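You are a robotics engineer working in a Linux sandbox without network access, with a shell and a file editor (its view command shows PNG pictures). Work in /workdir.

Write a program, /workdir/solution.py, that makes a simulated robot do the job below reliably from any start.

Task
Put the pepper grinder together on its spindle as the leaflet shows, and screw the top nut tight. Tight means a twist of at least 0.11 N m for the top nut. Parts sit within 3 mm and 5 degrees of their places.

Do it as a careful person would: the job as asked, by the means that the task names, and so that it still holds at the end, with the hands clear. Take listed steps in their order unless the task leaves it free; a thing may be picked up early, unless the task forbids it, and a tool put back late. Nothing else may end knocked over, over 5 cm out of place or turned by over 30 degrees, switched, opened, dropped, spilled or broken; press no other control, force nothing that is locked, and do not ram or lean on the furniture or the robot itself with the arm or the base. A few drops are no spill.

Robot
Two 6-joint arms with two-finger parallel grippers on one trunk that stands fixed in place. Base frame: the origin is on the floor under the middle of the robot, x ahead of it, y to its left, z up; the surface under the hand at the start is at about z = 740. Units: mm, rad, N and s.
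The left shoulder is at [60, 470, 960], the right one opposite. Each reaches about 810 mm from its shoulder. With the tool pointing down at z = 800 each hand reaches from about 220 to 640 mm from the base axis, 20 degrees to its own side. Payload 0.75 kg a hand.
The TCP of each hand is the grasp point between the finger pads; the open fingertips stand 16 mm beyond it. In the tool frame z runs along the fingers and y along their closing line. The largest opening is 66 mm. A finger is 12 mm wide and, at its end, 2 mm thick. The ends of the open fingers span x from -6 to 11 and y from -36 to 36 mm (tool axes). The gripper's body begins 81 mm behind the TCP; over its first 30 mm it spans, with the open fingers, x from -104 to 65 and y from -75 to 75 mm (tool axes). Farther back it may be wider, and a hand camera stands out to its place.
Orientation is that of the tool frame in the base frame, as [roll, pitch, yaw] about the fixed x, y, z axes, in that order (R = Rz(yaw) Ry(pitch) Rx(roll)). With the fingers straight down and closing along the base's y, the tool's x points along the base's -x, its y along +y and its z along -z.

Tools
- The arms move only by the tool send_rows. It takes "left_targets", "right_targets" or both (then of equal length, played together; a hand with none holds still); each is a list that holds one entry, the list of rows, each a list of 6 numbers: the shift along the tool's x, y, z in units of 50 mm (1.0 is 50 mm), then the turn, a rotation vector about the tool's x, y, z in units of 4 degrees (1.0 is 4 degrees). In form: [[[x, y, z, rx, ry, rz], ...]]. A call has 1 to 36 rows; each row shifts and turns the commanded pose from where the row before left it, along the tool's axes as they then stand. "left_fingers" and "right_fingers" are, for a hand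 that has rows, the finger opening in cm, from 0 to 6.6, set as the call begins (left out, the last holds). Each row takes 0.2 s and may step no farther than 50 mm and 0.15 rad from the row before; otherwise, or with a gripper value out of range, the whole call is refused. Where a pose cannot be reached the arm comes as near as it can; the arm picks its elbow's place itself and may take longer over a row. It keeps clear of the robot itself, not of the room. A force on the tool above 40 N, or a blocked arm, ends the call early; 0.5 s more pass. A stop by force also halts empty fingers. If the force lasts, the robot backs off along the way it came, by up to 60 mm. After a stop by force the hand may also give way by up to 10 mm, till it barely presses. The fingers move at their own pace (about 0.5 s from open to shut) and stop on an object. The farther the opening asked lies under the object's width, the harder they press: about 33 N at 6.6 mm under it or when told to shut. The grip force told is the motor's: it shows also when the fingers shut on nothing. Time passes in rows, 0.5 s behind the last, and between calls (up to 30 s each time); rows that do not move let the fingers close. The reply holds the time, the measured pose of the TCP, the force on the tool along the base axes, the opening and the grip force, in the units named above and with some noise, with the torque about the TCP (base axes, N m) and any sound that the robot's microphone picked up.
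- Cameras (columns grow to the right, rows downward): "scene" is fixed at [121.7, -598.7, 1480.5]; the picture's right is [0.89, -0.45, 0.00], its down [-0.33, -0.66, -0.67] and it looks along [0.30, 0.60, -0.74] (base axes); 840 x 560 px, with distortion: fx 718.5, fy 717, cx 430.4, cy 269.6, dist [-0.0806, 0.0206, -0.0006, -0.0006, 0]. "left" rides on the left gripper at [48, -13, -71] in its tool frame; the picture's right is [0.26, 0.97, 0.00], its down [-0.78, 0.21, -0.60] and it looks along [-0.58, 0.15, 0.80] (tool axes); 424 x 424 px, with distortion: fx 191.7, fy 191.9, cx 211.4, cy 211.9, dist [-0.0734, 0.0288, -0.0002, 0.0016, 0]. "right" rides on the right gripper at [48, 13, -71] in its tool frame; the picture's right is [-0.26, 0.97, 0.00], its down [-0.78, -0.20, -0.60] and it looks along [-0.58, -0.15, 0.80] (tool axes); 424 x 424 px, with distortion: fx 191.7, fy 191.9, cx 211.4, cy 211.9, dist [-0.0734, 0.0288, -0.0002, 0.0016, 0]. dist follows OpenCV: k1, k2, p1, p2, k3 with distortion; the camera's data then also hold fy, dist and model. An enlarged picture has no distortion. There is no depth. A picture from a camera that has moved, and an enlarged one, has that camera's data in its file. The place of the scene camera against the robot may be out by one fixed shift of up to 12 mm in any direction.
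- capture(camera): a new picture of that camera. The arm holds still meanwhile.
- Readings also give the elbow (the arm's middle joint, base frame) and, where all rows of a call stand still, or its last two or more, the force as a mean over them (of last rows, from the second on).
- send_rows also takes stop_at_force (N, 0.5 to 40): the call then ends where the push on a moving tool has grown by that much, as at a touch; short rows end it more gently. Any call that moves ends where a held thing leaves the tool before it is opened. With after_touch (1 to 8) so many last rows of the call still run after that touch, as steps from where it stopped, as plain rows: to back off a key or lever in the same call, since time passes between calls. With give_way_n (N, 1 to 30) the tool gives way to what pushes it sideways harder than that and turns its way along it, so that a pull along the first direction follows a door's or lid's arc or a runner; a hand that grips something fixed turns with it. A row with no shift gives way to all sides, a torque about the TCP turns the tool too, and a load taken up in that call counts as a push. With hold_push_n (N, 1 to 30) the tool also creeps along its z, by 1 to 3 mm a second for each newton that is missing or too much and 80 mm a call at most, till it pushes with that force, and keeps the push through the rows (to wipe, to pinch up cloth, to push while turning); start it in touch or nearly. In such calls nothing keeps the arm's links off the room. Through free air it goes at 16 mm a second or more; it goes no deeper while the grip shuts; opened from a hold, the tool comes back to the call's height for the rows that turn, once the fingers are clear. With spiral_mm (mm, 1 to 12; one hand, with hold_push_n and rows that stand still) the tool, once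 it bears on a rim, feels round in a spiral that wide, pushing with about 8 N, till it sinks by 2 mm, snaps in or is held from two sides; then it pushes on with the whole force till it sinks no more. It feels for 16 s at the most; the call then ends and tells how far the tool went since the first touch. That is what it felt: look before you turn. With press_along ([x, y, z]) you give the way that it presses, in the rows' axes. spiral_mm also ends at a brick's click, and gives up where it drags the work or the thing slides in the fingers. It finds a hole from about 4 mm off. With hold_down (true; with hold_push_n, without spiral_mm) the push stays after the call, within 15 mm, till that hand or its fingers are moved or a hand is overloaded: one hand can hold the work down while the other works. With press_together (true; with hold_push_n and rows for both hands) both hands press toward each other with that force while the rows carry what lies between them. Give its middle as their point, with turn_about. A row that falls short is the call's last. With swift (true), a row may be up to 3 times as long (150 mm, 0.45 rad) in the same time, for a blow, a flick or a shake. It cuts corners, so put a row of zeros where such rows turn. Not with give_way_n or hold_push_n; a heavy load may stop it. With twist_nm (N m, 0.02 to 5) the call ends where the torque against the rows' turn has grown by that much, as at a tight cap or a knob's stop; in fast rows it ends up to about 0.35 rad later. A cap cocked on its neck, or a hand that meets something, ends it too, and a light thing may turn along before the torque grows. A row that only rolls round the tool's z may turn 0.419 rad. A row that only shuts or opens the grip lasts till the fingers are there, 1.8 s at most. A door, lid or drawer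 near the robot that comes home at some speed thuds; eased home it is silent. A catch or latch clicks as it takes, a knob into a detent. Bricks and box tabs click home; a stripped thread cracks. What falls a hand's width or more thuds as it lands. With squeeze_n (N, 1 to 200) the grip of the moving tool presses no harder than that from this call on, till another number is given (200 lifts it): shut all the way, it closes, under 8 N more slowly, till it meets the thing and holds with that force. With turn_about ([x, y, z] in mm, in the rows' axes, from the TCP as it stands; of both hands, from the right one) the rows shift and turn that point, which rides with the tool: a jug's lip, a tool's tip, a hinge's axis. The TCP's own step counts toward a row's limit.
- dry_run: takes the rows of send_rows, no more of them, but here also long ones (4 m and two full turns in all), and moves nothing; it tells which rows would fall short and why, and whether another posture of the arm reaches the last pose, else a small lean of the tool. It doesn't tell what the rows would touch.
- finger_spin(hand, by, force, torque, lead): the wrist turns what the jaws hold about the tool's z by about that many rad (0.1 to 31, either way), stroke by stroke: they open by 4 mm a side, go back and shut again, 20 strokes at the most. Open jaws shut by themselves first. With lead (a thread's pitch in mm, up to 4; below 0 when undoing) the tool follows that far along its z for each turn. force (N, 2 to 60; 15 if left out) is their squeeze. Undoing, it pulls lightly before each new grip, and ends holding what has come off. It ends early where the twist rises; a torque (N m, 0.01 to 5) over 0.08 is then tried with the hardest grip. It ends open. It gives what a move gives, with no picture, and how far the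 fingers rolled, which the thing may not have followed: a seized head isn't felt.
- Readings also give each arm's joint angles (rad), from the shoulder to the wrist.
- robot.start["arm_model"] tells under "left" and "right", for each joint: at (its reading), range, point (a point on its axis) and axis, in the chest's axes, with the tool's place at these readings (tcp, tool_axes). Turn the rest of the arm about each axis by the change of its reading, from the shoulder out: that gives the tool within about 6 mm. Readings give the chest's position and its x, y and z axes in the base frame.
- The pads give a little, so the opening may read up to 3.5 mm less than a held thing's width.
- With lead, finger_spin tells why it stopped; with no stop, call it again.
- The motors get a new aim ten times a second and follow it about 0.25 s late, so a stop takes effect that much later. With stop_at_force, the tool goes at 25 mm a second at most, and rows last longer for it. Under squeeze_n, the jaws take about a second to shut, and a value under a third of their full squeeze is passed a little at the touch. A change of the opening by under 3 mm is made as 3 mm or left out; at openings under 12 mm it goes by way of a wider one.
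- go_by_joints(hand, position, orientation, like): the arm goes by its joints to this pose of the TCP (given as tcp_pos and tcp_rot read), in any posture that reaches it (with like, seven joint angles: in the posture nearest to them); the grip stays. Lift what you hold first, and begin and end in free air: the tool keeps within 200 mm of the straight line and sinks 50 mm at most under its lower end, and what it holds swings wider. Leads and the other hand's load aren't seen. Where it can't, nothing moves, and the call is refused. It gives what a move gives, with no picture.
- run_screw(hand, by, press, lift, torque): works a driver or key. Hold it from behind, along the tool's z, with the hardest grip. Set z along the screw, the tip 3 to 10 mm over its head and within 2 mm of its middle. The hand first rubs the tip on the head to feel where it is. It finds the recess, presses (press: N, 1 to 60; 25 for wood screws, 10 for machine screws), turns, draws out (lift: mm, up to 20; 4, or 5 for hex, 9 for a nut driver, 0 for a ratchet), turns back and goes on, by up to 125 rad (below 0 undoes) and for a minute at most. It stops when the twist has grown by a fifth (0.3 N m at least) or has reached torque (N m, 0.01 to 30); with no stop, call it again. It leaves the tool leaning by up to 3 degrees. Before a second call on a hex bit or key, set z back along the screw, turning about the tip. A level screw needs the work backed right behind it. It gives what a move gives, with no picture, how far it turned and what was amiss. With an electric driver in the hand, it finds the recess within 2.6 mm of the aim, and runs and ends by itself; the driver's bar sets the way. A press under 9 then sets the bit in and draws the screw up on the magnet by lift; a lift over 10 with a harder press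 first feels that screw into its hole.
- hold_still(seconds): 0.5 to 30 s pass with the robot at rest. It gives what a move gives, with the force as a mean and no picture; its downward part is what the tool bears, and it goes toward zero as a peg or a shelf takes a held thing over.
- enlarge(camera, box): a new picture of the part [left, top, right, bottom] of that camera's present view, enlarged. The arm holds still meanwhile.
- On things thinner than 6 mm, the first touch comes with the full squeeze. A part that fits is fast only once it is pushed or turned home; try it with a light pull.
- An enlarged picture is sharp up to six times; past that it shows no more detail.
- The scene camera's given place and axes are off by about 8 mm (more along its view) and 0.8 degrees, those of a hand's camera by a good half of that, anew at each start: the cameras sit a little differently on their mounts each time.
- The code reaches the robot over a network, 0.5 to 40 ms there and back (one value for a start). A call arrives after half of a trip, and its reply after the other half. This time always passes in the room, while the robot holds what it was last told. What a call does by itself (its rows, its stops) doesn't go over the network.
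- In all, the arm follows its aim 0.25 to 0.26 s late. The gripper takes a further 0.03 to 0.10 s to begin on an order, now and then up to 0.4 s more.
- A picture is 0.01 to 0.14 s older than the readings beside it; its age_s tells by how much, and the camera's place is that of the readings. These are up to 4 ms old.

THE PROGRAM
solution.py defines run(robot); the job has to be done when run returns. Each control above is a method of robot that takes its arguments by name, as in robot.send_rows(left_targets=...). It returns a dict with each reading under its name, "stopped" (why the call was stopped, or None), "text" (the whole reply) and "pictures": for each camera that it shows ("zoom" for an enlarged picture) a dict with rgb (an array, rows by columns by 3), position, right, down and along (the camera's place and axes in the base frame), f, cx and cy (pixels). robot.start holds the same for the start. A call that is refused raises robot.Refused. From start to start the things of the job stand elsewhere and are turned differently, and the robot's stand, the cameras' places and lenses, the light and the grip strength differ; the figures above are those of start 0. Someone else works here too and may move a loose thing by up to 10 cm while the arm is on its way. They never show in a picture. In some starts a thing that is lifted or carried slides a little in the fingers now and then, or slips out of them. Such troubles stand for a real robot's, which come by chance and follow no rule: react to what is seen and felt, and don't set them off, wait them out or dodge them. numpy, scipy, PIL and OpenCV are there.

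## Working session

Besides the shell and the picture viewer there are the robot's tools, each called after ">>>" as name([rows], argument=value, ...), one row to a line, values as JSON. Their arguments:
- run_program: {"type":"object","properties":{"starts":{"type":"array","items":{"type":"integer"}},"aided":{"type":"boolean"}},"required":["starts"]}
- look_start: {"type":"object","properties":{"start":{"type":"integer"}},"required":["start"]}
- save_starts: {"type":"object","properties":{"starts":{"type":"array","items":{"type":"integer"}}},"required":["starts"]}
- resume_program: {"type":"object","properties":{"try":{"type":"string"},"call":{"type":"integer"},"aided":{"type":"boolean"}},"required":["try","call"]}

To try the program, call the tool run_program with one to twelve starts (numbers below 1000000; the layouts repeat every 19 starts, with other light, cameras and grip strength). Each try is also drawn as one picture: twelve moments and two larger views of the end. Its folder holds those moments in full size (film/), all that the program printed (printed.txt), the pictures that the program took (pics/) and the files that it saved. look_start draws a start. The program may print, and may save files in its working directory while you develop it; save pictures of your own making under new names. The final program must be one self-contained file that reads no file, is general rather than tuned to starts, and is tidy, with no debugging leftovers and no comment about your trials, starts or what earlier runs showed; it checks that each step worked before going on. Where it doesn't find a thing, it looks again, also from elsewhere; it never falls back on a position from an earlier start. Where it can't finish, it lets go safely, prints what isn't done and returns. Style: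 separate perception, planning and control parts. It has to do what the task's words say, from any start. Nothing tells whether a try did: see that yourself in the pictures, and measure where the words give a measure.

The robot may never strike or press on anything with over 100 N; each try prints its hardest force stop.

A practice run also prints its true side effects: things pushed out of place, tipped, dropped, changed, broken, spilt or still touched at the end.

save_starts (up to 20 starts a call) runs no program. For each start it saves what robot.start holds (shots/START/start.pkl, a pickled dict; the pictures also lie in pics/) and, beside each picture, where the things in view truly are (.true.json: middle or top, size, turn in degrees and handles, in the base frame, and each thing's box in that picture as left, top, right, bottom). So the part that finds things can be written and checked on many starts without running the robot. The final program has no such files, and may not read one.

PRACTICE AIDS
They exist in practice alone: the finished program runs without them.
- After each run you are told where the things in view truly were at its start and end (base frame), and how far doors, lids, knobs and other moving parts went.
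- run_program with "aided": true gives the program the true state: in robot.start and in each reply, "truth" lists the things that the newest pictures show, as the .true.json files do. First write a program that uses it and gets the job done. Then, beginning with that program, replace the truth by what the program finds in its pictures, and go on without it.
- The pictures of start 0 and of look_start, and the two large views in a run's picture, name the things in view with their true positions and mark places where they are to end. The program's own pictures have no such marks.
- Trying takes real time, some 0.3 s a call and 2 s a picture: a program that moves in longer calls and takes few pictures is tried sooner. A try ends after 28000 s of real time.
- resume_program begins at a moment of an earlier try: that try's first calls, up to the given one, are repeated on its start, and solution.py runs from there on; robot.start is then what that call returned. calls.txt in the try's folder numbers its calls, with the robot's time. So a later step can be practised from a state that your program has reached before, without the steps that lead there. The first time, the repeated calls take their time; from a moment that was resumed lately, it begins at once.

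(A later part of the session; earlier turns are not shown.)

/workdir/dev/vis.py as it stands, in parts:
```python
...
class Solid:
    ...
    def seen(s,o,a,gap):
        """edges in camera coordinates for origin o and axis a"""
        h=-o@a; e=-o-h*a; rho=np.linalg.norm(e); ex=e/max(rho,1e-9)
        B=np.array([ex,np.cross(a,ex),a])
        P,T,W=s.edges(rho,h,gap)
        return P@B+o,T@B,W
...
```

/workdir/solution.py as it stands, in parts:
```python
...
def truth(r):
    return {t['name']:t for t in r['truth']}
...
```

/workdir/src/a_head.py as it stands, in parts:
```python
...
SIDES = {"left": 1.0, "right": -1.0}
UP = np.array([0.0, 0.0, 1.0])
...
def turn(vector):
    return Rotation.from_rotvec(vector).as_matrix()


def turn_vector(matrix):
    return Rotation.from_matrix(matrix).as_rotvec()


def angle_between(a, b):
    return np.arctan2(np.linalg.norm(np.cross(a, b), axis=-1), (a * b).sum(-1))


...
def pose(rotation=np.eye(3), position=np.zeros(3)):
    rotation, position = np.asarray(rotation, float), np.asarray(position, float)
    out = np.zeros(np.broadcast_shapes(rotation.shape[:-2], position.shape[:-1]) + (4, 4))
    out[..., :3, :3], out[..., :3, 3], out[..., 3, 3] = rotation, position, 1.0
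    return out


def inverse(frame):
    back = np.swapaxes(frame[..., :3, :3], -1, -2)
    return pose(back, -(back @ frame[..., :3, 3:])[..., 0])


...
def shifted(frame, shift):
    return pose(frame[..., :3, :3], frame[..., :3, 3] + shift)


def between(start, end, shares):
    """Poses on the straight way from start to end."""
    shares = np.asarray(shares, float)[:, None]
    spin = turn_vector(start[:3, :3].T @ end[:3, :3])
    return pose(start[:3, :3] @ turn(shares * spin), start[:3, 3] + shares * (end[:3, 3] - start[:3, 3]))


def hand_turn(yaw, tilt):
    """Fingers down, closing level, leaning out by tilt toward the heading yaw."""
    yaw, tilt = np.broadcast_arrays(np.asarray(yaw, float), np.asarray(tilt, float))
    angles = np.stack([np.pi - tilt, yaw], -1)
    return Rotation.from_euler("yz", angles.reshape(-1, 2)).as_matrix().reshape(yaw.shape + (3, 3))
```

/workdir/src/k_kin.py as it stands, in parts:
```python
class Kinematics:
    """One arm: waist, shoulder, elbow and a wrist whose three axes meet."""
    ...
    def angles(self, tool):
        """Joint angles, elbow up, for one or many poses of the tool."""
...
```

View /workdir/view/a.png

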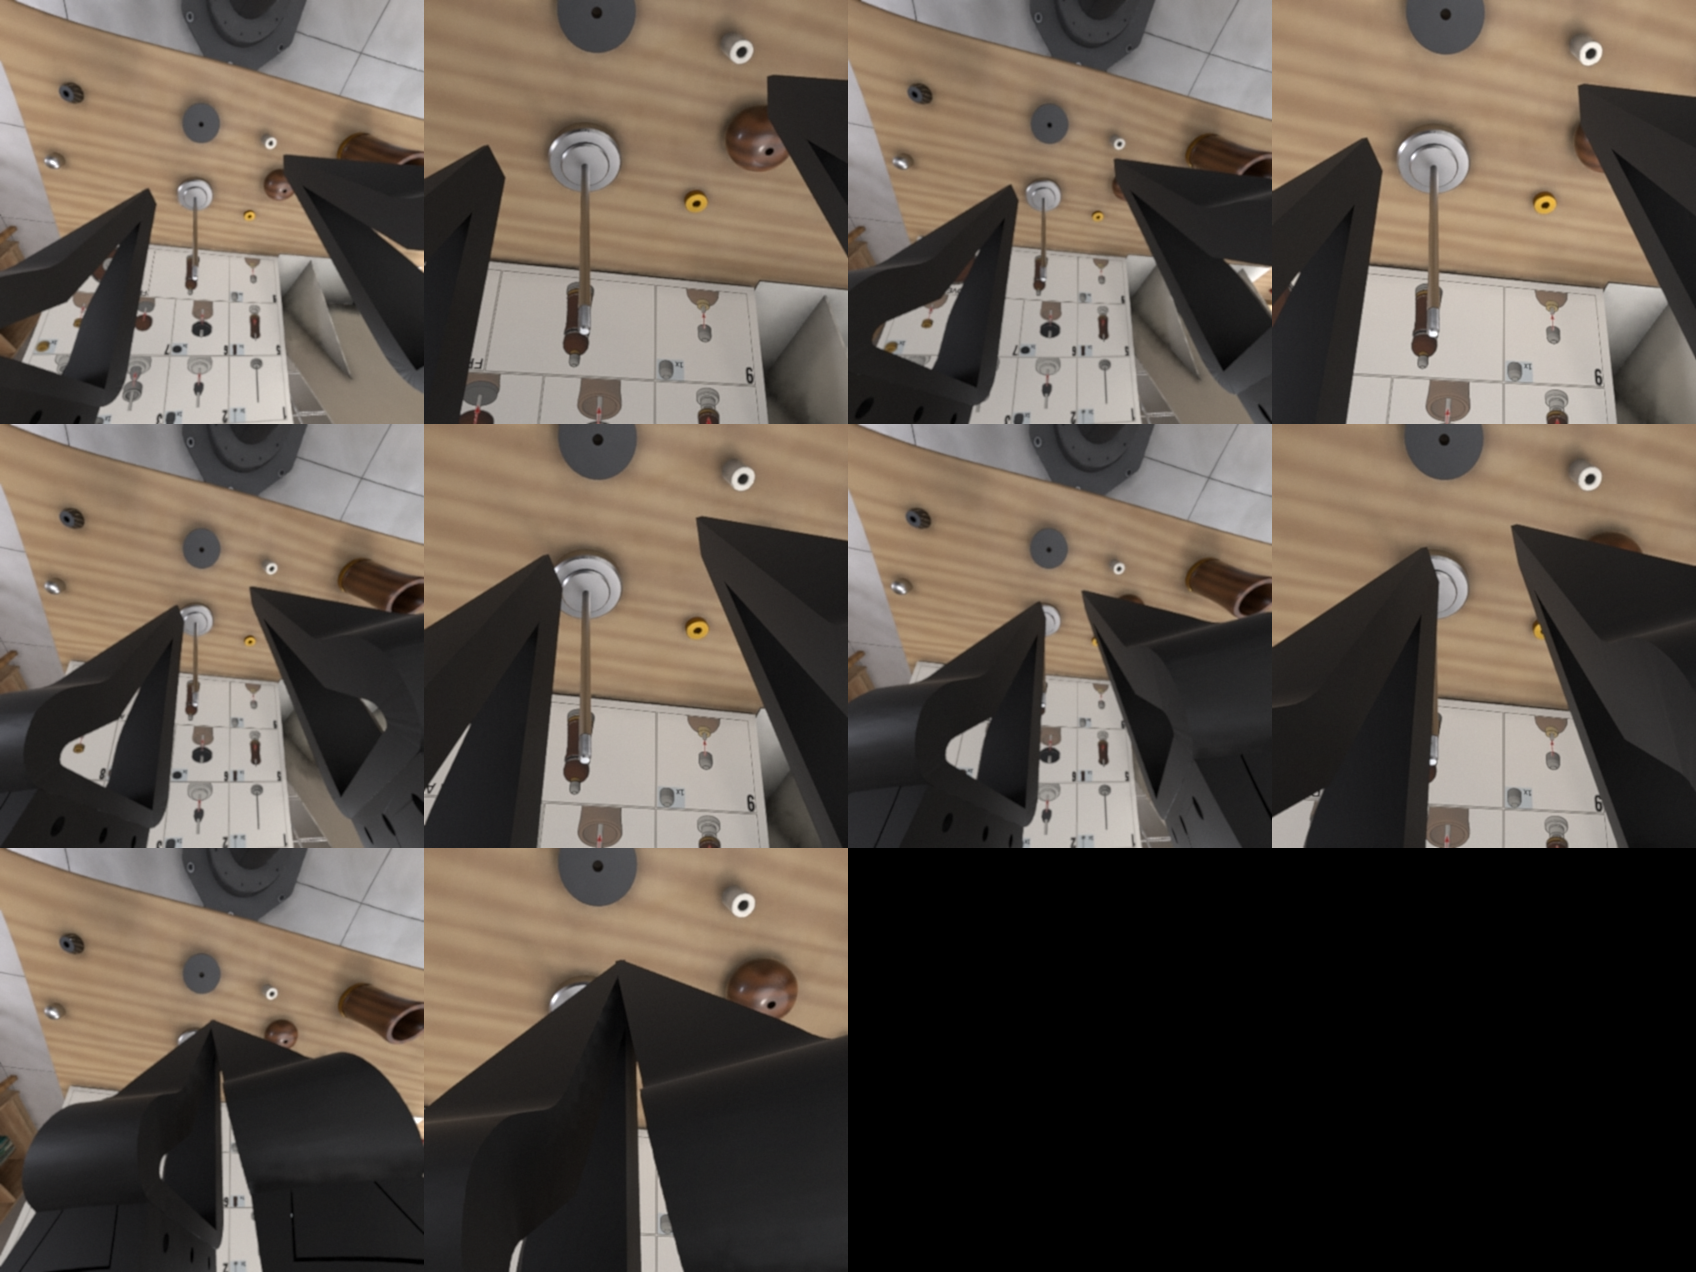

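```bash
cd /workdir; cat > dev/dbg.py <<'EOF'

# ---- development only
import pickle, time
np.set_printoptions(precision=2, suppress=True, linewidth=200)
LOG = []
class Tap:
    def __init__(s, robot):
        s._r = robot; s.start = robot.start; s.Refused = robot.Refused; s.tag = ''
        s.truth = {t['name']: t for t in robot.start.get('truth', [])}
    def __getattr__(s, name):
        f = getattr(s._r, name)
        def call(**kw):
            r = f(**kw)
            if name != 'dry_run':
                s.truth.update({t['name']: t for t in r.get('truth', []) or []})
            o = dict(r)
            o['pictures'] = {c: {k: (cv2.imencode('.png', v)[1] if k == 'rgb' and KEEP else None if k == 'rgb' else v) for k, v in p.items()} for c, p in r.get('pictures', {}).items()}
            LOG.append(dict(name=name, kw=kw, r=o, tag=s.tag))
            return r
        return call
    def save(s):
        pickle.dump(dict(start=s.start, log=LOG), open('log.pkl', 'wb'))
KEEP = True
EOF
cat > dev/e7.py <<'EOF'
def read(r,side): return pose(Rotation.from_euler('xyz',r[side+'_tcp_rot']).as_matrix(),r[side+'_tcp_pos'])
class A:
    def __init__(s,robot,side):
        s.robot,s.side=robot,side; s.K=Kinematics(robot.start['arm_model'][side],np.array(robot.start['chest position'])); s.cmd=read(robot.start,side)
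    def head(s,T):
        w=s.K.angles(T)[0]; return w+(np.arctan2(-T[0,1],T[1,1])-w+np.pi)%(2*np.pi)-np.pi
    def go(s,T,fingers=None,step=45):
        a,b=s.cmd,T; d=s.head(b)-s.head(a)
        n=int(max(1,np.ceil(np.linalg.norm(b[:3,3]-a[:3,3])/step),np.ceil((abs(d)+angle_between(a[:3,2],b[:3,2]))/.12)))
        f=np.r_[np.arange(1,n),n-.4,n-.1,n]/n
        P=between(a,pose(turn(-d*UP)@b[:3,:3],b[:3,3]),f); P[:,:3,:3]=turn(f[:,None]*d*UP)@P[:,:3,:3]
        rows=[]
        for X in P:
            D=inverse(s.cmd)@X; rows.append([float(v) for v in np.r_[D[:3,3]/50,np.degrees(turn_vector(D[:3,:3]))/4]]); s.cmd=X
        for i in range(0,len(rows),36):
            kw={s.side+'_targets':[rows[i:i+36]]}
            if fingers is not None: kw[s.side+'_fingers']=fingers/10
            r=s.robot.send_rows(**kw)
        print(s.side,T[:3,3],read(r,s.side)[:3,3]-T[:3,3],s.K.angles(T),r['stopped'])
def run(robot):
    robot=Tap(robot)
    arms={s:A(robot,s) for s in SIDES}
    for s,a in arms.items():
        a.go(pose(a.cmd[:3,:3],[a.cmd[0,3]-20,a.cmd[1,3]+SIDES[s]*30,1040])); a.go(pose(hand_turn(0,0),[280,SIDES[s]*450,1050]))
    for s,a in arms.items():
        g=SIDES[s]; seen=set()
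        for i,(x,y,z,yaw,tilt) in enumerate([(340,330,1030,0,15),(440,300,1030,-90,5),(430,200,1030,-150,0),(390,0,1030,-50,20),(380,100,1030,-10,28),(320,90,1030,0,0),(340,80,1030,70,0),(330,150,960,-20,35)]):
            a.go(pose(hand_turn(g*np.radians(yaw),np.radians(tilt)),[x,g*y,z]))
            robot.tag='survey'; r=robot.capture(camera=s)
            for t in r['truth']:
                if 'box' in t and t['name']!='leaflet' and t['name'] not in seen and abs(t['centre'][1])<480:
                    b=t['box']; c=np.array([b[0]+b[2],b[1]+b[3]])/2; h=max(35,max(b[2]-b[0],b[3]-b[1])*.5+15)
                    if c[1]<165 and min(c)>h and max(c)<424-h:
                        seen.add(t['name']); robot.tag='zoom '+t['name']; robot.enlarge(camera=s,box=[int(v) for v in (*(c-h),*(c+h))])
            if i==1:
                for op in (66,36,12):
                    a.go(a.cmd,fingers=op); robot.tag='finger'; robot.capture(camera=s); robot.enlarge(camera=s,box=[110,110,320,320])
                a.go(a.cmd,fingers=66)
        a.go(shifted(a.cmd,[0,0,80])); a.go(pose(hand_turn(0,0),[280,g*450,1050]))
    robot.save()
EOF
cat src/a_head.py src/k_kin.py dev/dbg.py dev/e7.py > solution.py
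```

```text
(no output)
```

>>> run_program(starts=[0,1,2,3,4,5,6,7,8,9], aided=true)

```text
start 0: the program ran to its end; ended at 79 s after 60 calls; force stops 0; side effects: none; picture: runs/010_start0/film.png
truly, at the start (base frame, mm): pepper grinder foot middle [365.0, -232.0, 823.0], turned 71.0 degrees; cone burr middle [375.0, 82.0, 749.0], turned -31.0 degrees; ring burr middle [383.0, 151.0, 748.0], turned 47.0 degrees; spindle bush middle [439.0, 180.0, 752.0], turned -103.0 degrees; pepper grinder barrel middle [354.0, -19.0, 787.0], turned 121.0 degrees; spindle guide middle [459.0, -281.0, 747.0], turned -118.0 degrees; pepper grinder head middle [455.0, -135.0, 756.0], turned -163.0 degrees; brass collar middle [534.0, 24.0, 744.0], turned -46.0 degrees; top nut middle [462.0, -17.0, 750.0], turned 127.0 degrees; leaflet middle [674.0, -165.0, 873.0], turned -90.0 degrees
truly, at the end (base frame, mm): pepper grinder foot middle [365.0, -232.0, 823.0], turned 71.0 degrees; cone burr middle [375.0, 82.0, 749.0], turned -31.0 degrees; ring burr middle [383.0, 151.0, 748.0], turned 47.0 degrees; spindle bush middle [439.0, 180.0, 752.0], turned -103.0 degrees; pepper grinder barrel middle [354.0, -19.0, 787.0], turned 121.0 degrees; spindle guide middle [459.0, -281.0, 747.0], turned -118.0 degrees; pepper grinder head middle [455.0, -135.0, 756.0], turned -163.0 degrees; brass collar middle [534.0, 24.0, 744.0], turned -46.0 degrees; top nut middle [462.0, -17.0, 750.0], turned 127.0 degrees
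0.    1.51  0.86] None
right [ 280. -450. 1050.] [ 1.9  0.7 -1.3] [ 0.09 -1.83  1.85 -0.    1.55  0.09] None
left [ 340.  330. 1030.] [-3.5  1.8 -2.7] [-0.55 -1.67  1.81  0.15  1.21 -0.59] None
left [ 440.  300. 1030.] [-2.4  1.1 -0.4] [-0.38 -1.2   1.26 -0.08  1.48  1.19] None
left [ 440.  300. 1030.] [-2.2  1.1 -0.3] [-0.38 -1.2   1.26 -0.08  1.48  1.19] None
left [ 440.  300. 1030.] [-2.1  1.  -0.2] [-0.38 -1.2   1.26 -0.08  1.48  1.19] None
left [ 440.  300. 1030.] [-2.   1.  -0.2] [-0.38 -1.2   1.26 -0.08  1.48  1.19] None
left [ 440.  300. 1030.] [-1.9  0.9 -0.1] [-0.38 -1.2   1.26 -0.08  1.48  1.19] None
left [ 430.  200. 1030.] [-1.   1.3  2. ] [-0.63 -1.03  1.   -0.    1.6   1.99] None
left [ 390.    0. 1030.] [-0.4  1.1  2.4] [-0.97 -0.82  0.71  0.03  1.34 -0.1 ] None
left [ 380.  100. 1030.] [ 1.4 -2.6 -6.5] [-1.   -1.16  1.27  0.39  1.14 -0.93] None
left [ 320.   90. 1030.] [-0.5  0.5  2.5] [-0.97 -1.02  0.99  0.    1.6  -0.97] None
left [ 340.   80. 1030.] [-2.2  0.   2.1] [-0.95 -0.94  0.86  0.    1.65 -2.17] None
left [330. 150. 960.] [ 0.1 -1.4 -2.6] [-1.05 -1.38  1.86  0.61  0.7  -1.09] None
left [ 330.  150. 1040.] [-1.1  0.1 -8.1] [-1.05 -1.47  1.67  0.48  0.93 -0.9 ] None
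left [ 280.  450. 1050.] [-0.3 -1.3 -4.2] [-0.09 -1.83  1.85  0.    1.55 -0.09] None
right [ 340. -330. 1030.] [-1.7 -1.5 -2.1] [ 0.55 -1.67  1.81 -0.14  1.21  0.59] None
right [ 440. -300. 1030.] [-1.6 -0.5  1.1] [ 0.38 -1.2   1.26  0.08  1.48 -1.2 ] None
right [ 440. -300. 1030.] [-1.5 -0.4  1.2] [ 0.38 -1.2   1.26  0.08  1.48 -1.2 ] None
right [ 440. -300. 1030.] [-1.4 -0.4  1.3] [ 0.38 -1.2   1.26  0.08  1.48 -1.2 ] None
right [ 440. -300. 1030.] [-1.3 -0.6  1.3] [ 0.38 -1.2   1.26  0.08  1.48 -1.2 ] None
right [ 440. -300. 1030.] [-1.2 -0.3  1.4] [ 0.38 -1.2   1.26  0.08  1.48 -1.2 ] None
right [ 430. -200. 1030.] [-0.9 -1.5  1. ] [ 0.63 -1.03  1.    0.    1.6  -1.99] None
right [ 390.   -0. 1030.] [-1.  -1.4  1. ] [ 0.97 -0.82  0.71 -0.03  1.33  0.1 ] None
right [ 380. -100. 1030.] [ 1.6  3.  -6.5] [ 1.   -1.16  1.27 -0.39  1.14  0.93] None
right [ 320.  -90. 1030.] [-0.8 -0.8  1.3] [ 0.97 -1.02  0.99 -0.    1.6   0.97] None
right [ 340.  -80. 1030.] [-1.9 -0.9  1.6] [ 0.95 -0.94  0.86 -0.    1.65  2.17] None
right [ 330. -150.  960.] [-0.5  1.7 -3.2] [ 1.05 -1.38  1.86 -0.61  0.7   1.09] None
right [ 330. -150. 1040.] [-0.4 -1.4 -7.8] [ 1.05 -1.47  1.68 -0.48  0.93  0.9 ] None
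right [ 280. -450. 1050.] [-2.3 -0.4 -1.4] [ 0.09 -1.83  1.85 -0.    1.55  0.09] None

start 1: the program ran to its end; ended at 78 s after 60 calls; force stops 0; side effects: none; picture: runs/010_start1/film.png
truly, at the start (base frame, mm): pepper grinder foot middle [432.0, -123.0, 823.0], turned 78.0 degrees; cone burr middle [454.0, 38.0, 749.0], turned -13.0 degrees; ring burr middle [349.0, 104.0, 748.0], turned 73.0 degrees; spindle bush middle [338.0, 22.0, 752.0], turned 64.0 degrees; pepper grinder barrel middle [424.0, 141.0, 787.0], turned 17.0 degrees; spindle guide middle [276.0, -190.0, 747.0], turned -118.0 degrees; pepper grinder head middle [367.0, 280.0, 756.0], turned -107.0 degrees; brass collar middle [475.0, -243.0, 744.0], turned 159.0 degrees; top nut middle [382.0, -19.0, 750.0], turned 21.0 degrees; leaflet middle [624.0, -65.0, 873.0], turned -90.0 degrees; fountain tower middle [790.0, -85.0, 824.0], turned 90.0 degrees; fountain auger middle [785.0, 10.0, 829.0], turned 90.0 degrees; leaflet middle [616.0, 360.0, 873.0], turned 90.0 degrees
truly, at the end (base frame, mm): pepper grinder foot middle [432.0, -123.0, 823.0], turned 78.0 degrees; cone burr middle [454.0, 38.0, 749.0], turned -13.0 degrees; ring burr middle [349.0, 104.0, 748.0], turned 73.0 degrees; spindle bush middle [338.0, 22.0, 752.0], turned 64.0 degrees; pepper grinder barrel middle [424.0, 141.0, 787.0], turned 17.0 degrees; spindle guide middle [276.0, -190.0, 747.0], turned -118.0 degrees; pepper grinder head middle [367.0, 280.0, 756.0], turned -107.0 degrees; brass collar middle [475.0, -243.0, 744.0], turned 159.0 degrees; top nut middle [382.0, -19.0, 750.0], turned 21.0 degrees; leaflet middle [616.0, 360.0, 873.0], turned 90.0 degrees
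0.    1.67  0.8 ] None
right [ 280. -450. 1050.] [ 1.1  0.3 -0.1] [ 0.09 -1.83  1.85 -0.    1.55  0.09] None
left [ 340.  330. 1030.] [-3.4  2.2 -0.6] [-0.55 -1.67  1.81  0.15  1.21 -0.59] None
left [ 440.  300. 1030.] [-2.6  0.4  0.2] [-0.38 -1.2   1.26 -0.08  1.48  1.19] None
left [ 440.  300. 1030.] [-2.4  0.3  0.3] [-0.38 -1.2   1.26 -0.08  1.48  1.19] None
left [ 440.  300. 1030.] [-1.6  0.3  0.4] [-0.38 -1.2   1.26 -0.08  1.48  1.19] None
left [ 440.  300. 1030.] [-1.5  0.3  0.4] [-0.38 -1.2   1.26 -0.08  1.48  1.19] None
left [ 440.  300. 1030.] [-1.4  0.2  0.4] [-0.38 -1.2   1.26 -0.08  1.48  1.19] None
left [ 430.  200. 1030.] [-1.3  1.2  1.6] [-0.63 -1.03  1.   -0.    1.6   1.99] None
left [ 390.    0. 1030.] [-0.6  1.2  1.9] [-0.97 -0.82  0.71  0.03  1.34 -0.1 ] None
left [ 380.  100. 1030.] [ 1.1 -1.6 -7.4] [-1.   -1.16  1.27  0.39  1.14 -0.93] None
left [ 320.   90. 1030.] [-1.   0.5  1.8] [-0.97 -1.02  0.99  0.    1.6  -0.97] None
left [ 340.   80. 1030.] [-1.   0.5  1.9] [-0.95 -0.94  0.86  0.    1.65 -2.17] None
left [330. 150. 960.] [-0.3 -1.3 -3. ] [-1.05 -1.38  1.86  0.61  0.7  -1.09] None
left [ 330.  150. 1040.] [-0.6  1.3 -8.7] [-1.05 -1.47  1.67  0.48  0.93 -0.9 ] None
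left [ 280.  450. 1050.] [-0.5 -0.4 -3.5] [-0.09 -1.83  1.85  0.    1.55 -0.09] None
right [ 340. -330. 1030.] [-3.8 -2.3 -0.1] [ 0.55 -1.67  1.81 -0.14  1.21  0.59] None
right [ 440. -300. 1030.] [-2.9 -0.4  0.8] [ 0.38 -1.2   1.26  0.08  1.48 -1.19] None
right [ 440. -300. 1030.] [-2.8 -0.3  1. ] [ 0.38 -1.2   1.26  0.08  1.48 -1.19] None
right [ 440. -300. 1030.] [-2.7 -0.3  1. ] [ 0.38 -1.2   1.26  0.08  1.48 -1.19] None
right [ 440. -300. 1030.] [-2.6 -0.3  1. ] [ 0.38 -1.2   1.26  0.08  1.48 -1.19] None
right [ 440. -300. 1030.] [-2.5 -0.3  1. ] [ 0.38 -1.2   1.26  0.08  1.48 -1.19] None
right [ 430. -200. 1030.] [-0.8 -1.3  1.9] [ 0.63 -1.03  1.    0.    1.6  -1.99] None
right [ 390.   -0. 1030.] [-0.4 -2.6  1.4] [ 0.97 -0.82  0.71 -0.03  1.34  0.1 ] None
right [ 380. -100. 1030.] [ 0.6  0.8 -6.2] [ 1.   -1.16  1.27 -0.39  1.14  0.93] None
right [ 320.  -90. 1030.] [-2.2 -1.   2.1] [ 0.97 -1.02  0.99 -0.    1.6   0.97] None
right [ 340.  -80. 1030.] [-2.6 -0.3  2.6] [ 0.95 -0.94  0.86 -0.    1.65  2.17] None
right [ 330. -150.  960.] [ 0.1  0.8 -1.7] [ 1.05 -1.38  1.86 -0.61  0.7   1.09] None
right [ 330. -150. 1040.] [-1.3 -0.8 -7.2] [ 1.05 -1.47  1.67 -0.48  0.93  0.9 ] None
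right [ 280. -450. 1050.] [-1.2 -1.  -1.3] [ 0.09 -1.83  1.85 -0.    1.55  0.09] None

start 2: the program ran to its end; ended at 78 s after 60 calls; force stops 0; side effects: none; picture: runs/010_start2/film.png
truly, at the start (base frame, mm): pepper grinder foot middle [340.0, 161.0, 823.0], turned -146.0 degrees; cone burr middle [486.0, 37.0, 749.0], turned -58.0 degrees; ring burr middle [481.0, -183.0, 748.0], turned 147.0 degrees; spindle bush middle [462.0, 176.0, 752.0], turned -172.0 degrees; pepper grinder barrel middle [448.0, 416.0, 787.0], turned 173.0 degrees; spindle guide middle [392.0, -183.0, 747.0], turned -133.0 degrees; pepper grinder head middle [497.0, 320.0, 756.0], turned 5.0 degrees; brass collar middle [535.0, -28.0, 744.0], turned -61.0 degrees; top nut middle [532.0, 136.0, 750.0], turned 123.0 degrees; leaflet middle [674.0, -15.0, 873.0], turned -90.0 degrees; leaflet middle [666.0, 410.0, 873.0], turned 90.0 degrees
truly, at the end (base frame, mm): pepper grinder foot middle [340.0, 161.0, 823.0], turned -146.0 degrees; cone burr middle [486.0, 37.0, 749.0], turned -58.0 degrees; ring burr middle [481.0, -183.0, 748.0], turned 147.0 degrees; spindle bush middle [462.0, 176.0, 752.0], turned -172.0 degrees; pepper grinder barrel middle [448.0, 416.0, 787.0], turned 173.0 degrees; spindle guide middle [392.0, -183.0, 747.0], turned -133.0 degrees; pepper grinder head middle [497.0, 320.0, 756.0], turned 5.0 degrees; brass collar middle [535.0, -28.0, 744.0], turned -61.0 degrees; top nut middle [532.0, 136.0, 750.0], turned 123.0 degrees
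0.    1.74  0.98] None
right [ 280. -450. 1050.] [-0.4 -0.7 -2.1] [ 0.09 -1.83  1.85 -0.    1.55  0.09] None
left [ 340.  330. 1030.] [-2.9  2.4 -1. ] [-0.55 -1.67  1.81  0.15  1.21 -0.59] None
left [ 440.  300. 1030.] [-1.4  1.   0. ] [-0.38 -1.2   1.26 -0.08  1.48  1.19] None
left [ 440.  300. 1030.] [-1.2  1.   0.2] [-0.38 -1.2   1.26 -0.08  1.48  1.19] None
left [ 440.  300. 1030.] [-1.1  0.9  0.3] [-0.38 -1.2   1.26 -0.08  1.48  1.19] None
left [ 440.  300. 1030.] [-0.9  0.8  0.3] [-0.38 -1.2   1.26 -0.08  1.48  1.19] None
left [ 440.  300. 1030.] [-0.9  0.8  0.3] [-0.38 -1.2   1.26 -0.08  1.48  1.19] None
left [ 430.  200. 1030.] [-0.3  1.2  0.4] [-0.63 -1.03  1.   -0.    1.6   1.99] None
left [ 390.    0. 1030.] [ 0.4  1.8 -1.6] [-0.97 -0.82  0.71  0.03  1.34 -0.1 ] None
left [ 380.  100. 1030.] [ 0.6 -1.6 -8.6] [-1.   -1.16  1.27  0.39  1.14 -0.93] None
left [ 320.   90. 1030.] [-0.6  0.6 -1. ] [-0.97 -1.02  0.99  0.    1.6  -0.97] None
left [ 340.   80. 1030.] [-2.   0.1 -0.1] [-0.95 -0.94  0.86  0.    1.65 -2.17] None
left [330. 150. 960.] [-0.5 -1.4 -4.6] [-1.05 -1.38  1.86  0.61  0.7  -1.09] None
left [ 330.  150. 1040.] [-1.   0.3 -9.7] [-1.05 -1.47  1.67  0.48  0.93 -0.9 ] None
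left [ 280.  450. 1050.] [ 0.  -0.9  0.2] [-0.09 -1.83  1.85  0.    1.55 -0.09] None
right [ 340. -330. 1030.] [-3.9 -3.3 -1.3] [ 0.55 -1.67  1.81 -0.15  1.21  0.59] None
right [ 440. -300. 1030.] [-2.3 -1.4  1. ] [ 0.38 -1.2   1.26  0.08  1.48 -1.19] None
right [ 440. -300. 1030.] [-2.2 -1.3  1.1] [ 0.38 -1.2   1.26  0.08  1.48 -1.19] None
right [ 440. -300. 1030.] [-2.1 -1.4  1.1] [ 0.38 -1.2   1.26  0.08  1.48 -1.19] None
right [ 440. -300. 1030.] [-2.1 -0.9  1.3] [ 0.38 -1.2   1.26  0.08  1.48 -1.19] None
right [ 440. -300. 1030.] [-2.  -1.   1.3] [ 0.38 -1.2   1.26  0.08  1.48 -1.19] None
right [ 430. -200. 1030.] [-1.3 -2.   2.8] [ 0.63 -1.03  1.    0.    1.6  -1.99] None
right [ 390.   -0. 1030.] [-0.7 -3.   3.6] [ 0.97 -0.82  0.71 -0.03  1.34  0.1 ] None
right [ 380. -100. 1030.] [ 0.7  0.9 -5. ] [ 1.   -1.16  1.27 -0.39  1.14  0.93] None
right [ 320.  -90. 1030.] [-3.1 -1.6  3.6] [ 0.97 -1.02  0.99 -0.    1.6   0.97] None
right [ 340.  -80. 1030.] [-1.9 -0.7  3.6] [ 0.95 -0.94  0.86 -0.    1.65  2.17] None
right [ 330. -150.  960.] [-1.7  0.9 -2.6] [ 1.05 -1.38  1.86 -0.61  0.7   1.09] None
right [ 330. -150. 1040.] [-2.7 -0.3 -6.8] [ 1.05 -1.47  1.67 -0.48  0.93  0.9 ] None
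right [ 280. -450. 1050.] [-3.2 -0.8 -3.3] [ 0.09 -1.83  1.85 -0.    1.55  0.09] None

start 3: the program ran to its end; ended at 80 s after 60 calls; force stops 0; side effects: none; picture: runs/010_start3/film.png
truly, at the start (base frame, mm): pepper grinder foot middle [451.0, -107.0, 823.0], turned 143.0 degrees; cone burr middle [337.0, -277.0, 749.0], turned -127.0 degrees; ring burr middle [452.0, 137.0, 748.0], turned -158.0 degrees; spindle bush middle [345.0, -21.0, 752.0], turned -116.0 degrees; pepper grinder barrel middle [332.0, 124.0, 787.0], turned -81.0 degrees; spindle guide middle [342.0, -117.0, 747.0], turned 50.0 degrees; pepper grinder head middle [408.0, 24.0, 756.0], turned 157.0 degrees; brass collar middle [479.0, -4.0, 744.0], turned 5.0 degrees; top nut middle [428.0, -315.0, 750.0], turned -94.0 degrees; leaflet middle [674.0, -115.0, 873.0], turned -90.0 degrees; leaflet middle [666.0, 310.0, 873.0], turned 90.0 degrees
truly, at the end (base frame, mm): pepper grinder foot middle [451.0, -107.0, 823.0], turned 143.0 degrees; cone burr middle [337.0, -277.0, 749.0], turned -127.0 degrees; ring burr middle [452.0, 137.0, 748.0], turned -158.0 degrees; spindle bush middle [345.0, -21.0, 752.0], turned -116.0 degrees; pepper grinder barrel middle [332.0, 124.0, 787.0], turned -81.0 degrees; spindle guide middle [342.0, -117.0, 747.0], turned 50.0 degrees; pepper grinder head middle [408.0, 24.0, 756.0], turned 157.0 degrees; brass collar middle [479.0, -4.0, 744.0], turned 5.0 degrees; top nut middle [428.0, -315.0, 750.0], turned -94.0 degrees
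9 -0.    1.53  0.69] None
right [ 280. -450. 1050.] [ 1.8  0.7 -1.2] [ 0.09 -1.83  1.85 -0.    1.55  0.09] None
left [ 340.  330. 1030.] [-3.5  2.5 -2.3] [-0.55 -1.67  1.81  0.15  1.21 -0.59] None
left [ 440.  300. 1030.] [-2.8  0.8  0.7] [-0.38 -1.2   1.26 -0.08  1.48  1.19] None
left [ 440.  300. 1030.] [-2.6  0.8  0.7] [-0.38 -1.2   1.26 -0.08  1.48  1.19] None
left [ 440.  300. 1030.] [-2.4  0.7  0.5] [-0.38 -1.2   1.26 -0.08  1.48  1.19] None
left [ 440.  300. 1030.] [-2.1  0.8  0.5] [-0.38 -1.2   1.26 -0.08  1.48  1.19] None
left [ 440.  300. 1030.] [-2.   0.8  0.6] [-0.38 -1.2   1.26 -0.08  1.48  1.19] None
left [ 430.  200. 1030.] [-1.   2.   1.7] [-0.63 -1.03  1.   -0.    1.6   1.99] None
left [ 390.    0. 1030.] [0.  2.3 2.6] [-0.97 -0.82  0.71  0.03  1.34 -0.1 ] None
left [ 380.  100. 1030.] [ 0.7 -1.9 -5.2] [-1.   -1.16  1.27  0.39  1.14 -0.93] None
left [ 320.   90. 1030.] [-2.   0.5  2.4] [-0.97 -1.02  0.99  0.    1.6  -0.97] None
left [ 340.   80. 1030.] [-2.3  0.3  2.8] [-0.95 -0.94  0.86  0.    1.65 -2.17] None
left [330. 150. 960.] [-1.3 -2.2 -2.4] [-1.05 -1.38  1.85  0.61  0.7  -1.09] None
left [ 330.  150. 1040.] [-1.8  0.2 -8.2] [-1.05 -1.47  1.67  0.48  0.93 -0.9 ] None
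left [ 280.  450. 1050.] [-2.8  0.2 -1.8] [-0.09 -1.83  1.85  0.    1.55 -0.09] None
right [ 340. -330. 1030.] [-3.1 -2.2 -1.4] [ 0.55 -1.67  1.81 -0.14  1.21  0.59] None
right [ 440. -300. 1030.] [-1.1 -0.1  1. ] [ 0.38 -1.2   1.26  0.08  1.48 -1.2 ] None
right [ 440. -300. 1030.] [-1.  -0.1  1.1] [ 0.38 -1.2   1.26  0.08  1.48 -1.2 ] None
right [ 440. -300. 1030.] [-1.  -0.1  0.9] [ 0.38 -1.2   1.26  0.08  1.48 -1.2 ] None
right [ 440. -300. 1030.] [-0.3  0.4  0.8] [ 0.38 -1.2   1.26  0.08  1.48 -1.2 ] None
right [ 440. -300. 1030.] [-0.7  0.2  0.8] [ 0.38 -1.2   1.26  0.08  1.48 -1.2 ] None
right [ 430. -200. 1030.] [-1.1 -2.1  1.9] [ 0.63 -1.03  1.    0.    1.6  -1.99] None
right [ 390.   -0. 1030.] [-0.5 -1.9  1.3] [ 0.97 -0.82  0.71 -0.03  1.33  0.1 ] None
right [ 380. -100. 1030.] [ 0.5  2.2 -6.5] [ 1.   -1.16  1.27 -0.39  1.14  0.93] None
right [ 320.  -90. 1030.] [-1.2 -0.2  1.5] [ 0.97 -1.02  0.99 -0.    1.6   0.97] None
right [ 340.  -80. 1030.] [-1.3  0.3  1.5] [ 0.95 -0.94  0.86 -0.    1.65  2.17] None
right [ 330. -150.  960.] [-0.4  2.3 -2.9] [ 1.05 -1.38  1.86 -0.61  0.7   1.09] None
right [ 330. -150. 1040.] [-0.9 -0.4 -7.7] [ 1.05 -1.47  1.68 -0.48  0.93  0.9 ] None
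right [ 280. -450. 1050.] [-2.6  1.4 -2.2] [ 0.09 -1.83  1.85 -0.    1.55  0.09] None

start 4: the program ran to its end; ended at 78 s after 60 calls; force stops 0; side effects: none; picture: runs/010_start4/film.png
truly, at the start (base frame, mm): pepper grinder foot middle [413.0, -79.0, 823.0], turned -168.0 degrees; cone burr middle [348.0, 215.0, 749.0], turned -23.0 degrees; ring burr middle [523.0, 2.0, 748.0], turned 78.0 degrees; spindle bush middle [309.0, -21.0, 752.0], turned 127.0 degrees; pepper grinder barrel middle [373.0, 120.0, 787.0], turned 156.0 degrees; spindle guide middle [421.0, -225.0, 747.0], turned 1.0 degrees; pepper grinder head middle [484.0, 193.0, 756.0], turned 66.0 degrees; brass collar middle [388.0, -3.0, 744.0], turned 85.0 degrees; top nut middle [423.0, 41.0, 750.0], turned -64.0 degrees; leaflet middle [666.0, 310.0, 873.0], turned 90.0 degrees
truly, at the end (base frame, mm): pepper grinder foot middle [413.0, -79.0, 823.0], turned -168.0 degrees; ring burr middle [523.0, 2.0, 748.0], turned 78.0 degrees; spindle bush middle [309.0, -21.0, 752.0], turned 127.0 degrees; pepper grinder barrel middle [373.0, 120.0, 787.0], turned 156.0 degrees; spindle guide middle [421.0, -225.0, 747.0], turned 1.0 degrees; pepper grinder head middle [484.0, 193.0, 756.0], turned 66.0 degrees; brass collar middle [388.0, -3.0, 744.0], turned 85.0 degrees; top nut middle [423.0, 41.0, 750.0], turned -64.0 degrees
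0.    1.57  1.07] None
right [ 280. -450. 1050.] [ 1.1  0.6 -0.7] [ 0.09 -1.83  1.85 -0.    1.55  0.09] None
left [ 340.  330. 1030.] [-3.7  1.7 -1.6] [-0.55 -1.67  1.81  0.14  1.21 -0.59] None
left [ 440.  300. 1030.] [-2.2  0.4  0.1] [-0.38 -1.2   1.26 -0.08  1.48  1.2 ] None
left [ 440.  300. 1030.] [-2.1  0.4  0.2] [-0.38 -1.2   1.26 -0.08  1.48  1.2 ] None
left [ 440.  300. 1030.] [-1.8  0.9  0.3] [-0.38 -1.2   1.26 -0.08  1.48  1.2 ] None
left [ 440.  300. 1030.] [-1.8  0.8  0.1] [-0.38 -1.2   1.26 -0.08  1.48  1.2 ] None
left [ 440.  300. 1030.] [-1.4  0.6  0. ] [-0.38 -1.2   1.26 -0.08  1.48  1.2 ] None
left [ 430.  200. 1030.] [-1.   1.   1.7] [-0.63 -1.03  1.   -0.    1.6   1.99] None
left [ 390.    0. 1030.] [-0.2  2.6  1.8] [-0.97 -0.82  0.71  0.03  1.34 -0.1 ] None
left [ 380.  100. 1030.] [ 1.1 -1.6 -7. ] [-1.   -1.16  1.27  0.39  1.14 -0.93] None
left [ 320.   90. 1030.] [-1.9 -0.2  2. ] [-0.97 -1.02  0.99  0.    1.6  -0.97] None
left [ 340.   80. 1030.] [-0.8  0.1  1.9] [-0.95 -0.94  0.86  0.    1.65 -2.17] None
left [330. 150. 960.] [-0.1 -2.  -3.4] [-1.05 -1.38  1.86  0.61  0.7  -1.09] None
left [ 330.  150. 1040.] [-1.   0.3 -8.1] [-1.05 -1.47  1.67  0.48  0.93 -0.9 ] None
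left [ 280.  450. 1050.] [ 0.  -1.3 -1.5] [-0.09 -1.83  1.85  0.    1.55 -0.09] None
right [ 340. -330. 1030.] [-3.6 -2.5 -2.1] [ 0.55 -1.67  1.81 -0.15  1.21  0.59] None
right [ 440. -300. 1030.] [-2.8 -1.  -0.4] [ 0.38 -1.2   1.26  0.08  1.48 -1.19] None
right [ 440. -300. 1030.] [-2.6 -1.  -0.5] [ 0.38 -1.2   1.26  0.08  1.48 -1.19] None
right [ 440. -300. 1030.] [-2.3 -0.9 -0.3] [ 0.38 -1.2   1.26  0.08  1.48 -1.19] None
right [ 440. -300. 1030.] [-2.1 -0.8 -0.6] [ 0.38 -1.2   1.26  0.08  1.48 -1.19] None
right [ 440. -300. 1030.] [-2.  -0.8 -0.5] [ 0.38 -1.2   1.26  0.08  1.48 -1.19] None
right [ 430. -200. 1030.] [-1.7 -1.5  1.3] [ 0.63 -1.03  1.    0.    1.6  -1.99] None
right [ 390.   -0. 1030.] [-1.  -2.4  0.7] [ 0.97 -0.82  0.71 -0.03  1.34  0.1 ] None
right [ 380. -100. 1030.] [ 0.9  1.6 -6.3] [ 1.   -1.16  1.27 -0.39  1.14  0.93] None
right [ 320.  -90. 1030.] [-1.5 -0.9  1.7] [ 0.97 -1.02  0.99 -0.    1.6   0.97] None
right [ 340.  -80. 1030.] [-1.6 -0.4  1.3] [ 0.95 -0.94  0.86 -0.    1.65  2.17] None
right [ 330. -150.  960.] [-0.8  1.2 -2.9] [ 1.05 -1.38  1.86 -0.61  0.7   1.09] None
right [ 330. -150. 1040.] [-1.4 -0.1 -7.9] [ 1.05 -1.47  1.67 -0.48  0.93  0.9 ] None
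right [ 280. -450. 1050.] [-1.1  0.6 -3. ] [ 0.09 -1.83  1.85 -0.    1.55  0.09] None

start 5: the program ran to its end; ended at 79 s after 60 calls; force stops 0; side effects: none; picture: runs/010_start5/film.png
truly, at the start (base frame, mm): pepper grinder foot middle [476.0, -84.0, 823.0], turned 37.0 degrees; cone burr middle [307.0, 53.0, 749.0], turned 55.0 degrees; ring burr middle [390.0, -54.0, 748.0], turned -144.0 degrees; spindle bush middle [445.0, 101.0, 752.0], turned -66.0 degrees; pepper grinder barrel middle [399.0, 20.0, 787.0], turned -18.0 degrees; spindle guide middle [502.0, -241.0, 747.0], turned 34.0 degrees; pepper grinder head middle [364.0, 158.0, 756.0], turned 125.0 degrees; brass collar middle [381.0, -119.0, 744.0], turned 158.0 degrees; top nut middle [391.0, -325.0, 750.0], turned -14.0 degrees; leaflet middle [674.0, -115.0, 873.0], turned -90.0 degrees; leaflet middle [666.0, 310.0, 873.0], turned 90.0 degrees
truly, at the end (base frame, mm): pepper grinder foot middle [476.0, -84.0, 823.0], turned 37.0 degrees; ring burr middle [390.0, -54.0, 748.0], turned -144.0 degrees; spindle bush middle [445.0, 101.0, 752.0], turned -66.0 degrees; pepper grinder barrel middle [399.0, 20.0, 787.0], turned -18.0 degrees; spindle guide middle [502.0, -241.0, 747.0], turned 34.0 degrees; pepper grinder head middle [364.0, 158.0, 756.0], turned 125.0 degrees; brass collar middle [381.0, -119.0, 744.0], turned 158.0 degrees; top nut middle [391.0, -325.0, 750.0], turned -14.0 degrees
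0.    1.52  0.69] None
right [ 280. -450. 1050.] [ 2.   0.8 -1. ] [ 0.09 -1.83  1.85 -0.    1.55  0.09] None
left [ 340.  330. 1030.] [-4.7  2.6 -1.8] [-0.55 -1.67  1.81  0.15  1.21 -0.59] None
left [ 440.  300. 1030.] [-3.   1.3 -0.3] [-0.38 -1.2   1.26 -0.08  1.48  1.19] None
left [ 440.  300. 1030.] [-2.9  1.2 -0.2] [-0.38 -1.2   1.26 -0.08  1.48  1.19] None
left [ 440.  300. 1030.] [-2.   1.   0.5] [-0.38 -1.2   1.26 -0.08  1.48  1.19] None
left [ 440.  300. 1030.] [-2.1  0.5  0.6] [-0.38 -1.2   1.26 -0.08  1.48  1.19] None
left [ 440.  300. 1030.] [-1.9  0.8  0.6] [-0.38 -1.2   1.26 -0.08  1.48  1.19] None
left [ 430.  200. 1030.] [-2.2  2.3  0.6] [-0.63 -1.03  1.   -0.    1.6   1.99] None
left [ 390.    0. 1030.] [-0.5  2.   0.9] [-0.97 -0.82  0.71  0.03  1.34 -0.1 ] None
left [ 380.  100. 1030.] [ 0.6 -1.5 -6.5] [-1.   -1.16  1.27  0.39  1.14 -0.93] None
left [ 320.   90. 1030.] [-2.   0.6  1.4] [-0.97 -1.02  0.99  0.    1.6  -0.97] None
left [ 340.   80. 1030.] [-1.8  0.5  1.7] [-0.95 -0.94  0.86  0.    1.65 -2.17] None
left [330. 150. 960.] [-0.6 -1.4 -3. ] [-1.05 -1.38  1.86  0.61  0.7  -1.09] None
left [ 330.  150. 1040.] [-1.5  0.6 -8.4] [-1.05 -1.47  1.67  0.48  0.93 -0.9 ] None
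left [ 280.  450. 1050.] [-1.9 -0.3 -1.8] [-0.09 -1.83  1.85  0.    1.55 -0.09] None
right [ 340. -330. 1030.] [-2.8 -2.1 -0.5] [ 0.55 -1.67  1.81 -0.15  1.21  0.59] None
right [ 440. -300. 1030.] [-1.  -0.3 -0.2] [ 0.38 -1.2   1.26  0.08  1.48 -1.19] None
right [ 440. -300. 1030.] [-0.9 -0.3 -0.1] [ 0.38 -1.2   1.26  0.08  1.48 -1.19] None
right [ 440. -300. 1030.] [-0.8 -0.2  0.1] [ 0.38 -1.2   1.26  0.08  1.48 -1.19] None
right [ 440. -300. 1030.] [-0.7 -0.2  0.1] [ 0.38 -1.2   1.26  0.08  1.48 -1.19] None
right [ 440. -300. 1030.] [-0.6 -0.2  0.1] [ 0.38 -1.2   1.26  0.08  1.48 -1.19] None
right [ 430. -200. 1030.] [-0.7 -1.4  1.5] [ 0.63 -1.03  1.    0.    1.6  -1.99] None
right [ 390.   -0. 1030.] [-0.4 -2.6  1. ] [ 0.97 -0.82  0.71 -0.03  1.34  0.1 ] None
right [ 380. -100. 1030.] [ 1.1  1.2 -6.6] [ 1.   -1.16  1.27 -0.39  1.14  0.93] None
right [ 320.  -90. 1030.] [-1.4  0.2  1.3] [ 0.97 -1.02  0.99 -0.    1.6   0.97] None
right [ 340.  -80. 1030.] [-1.4  0.   2.1] [ 0.95 -0.94  0.86 -0.    1.65  2.17] None
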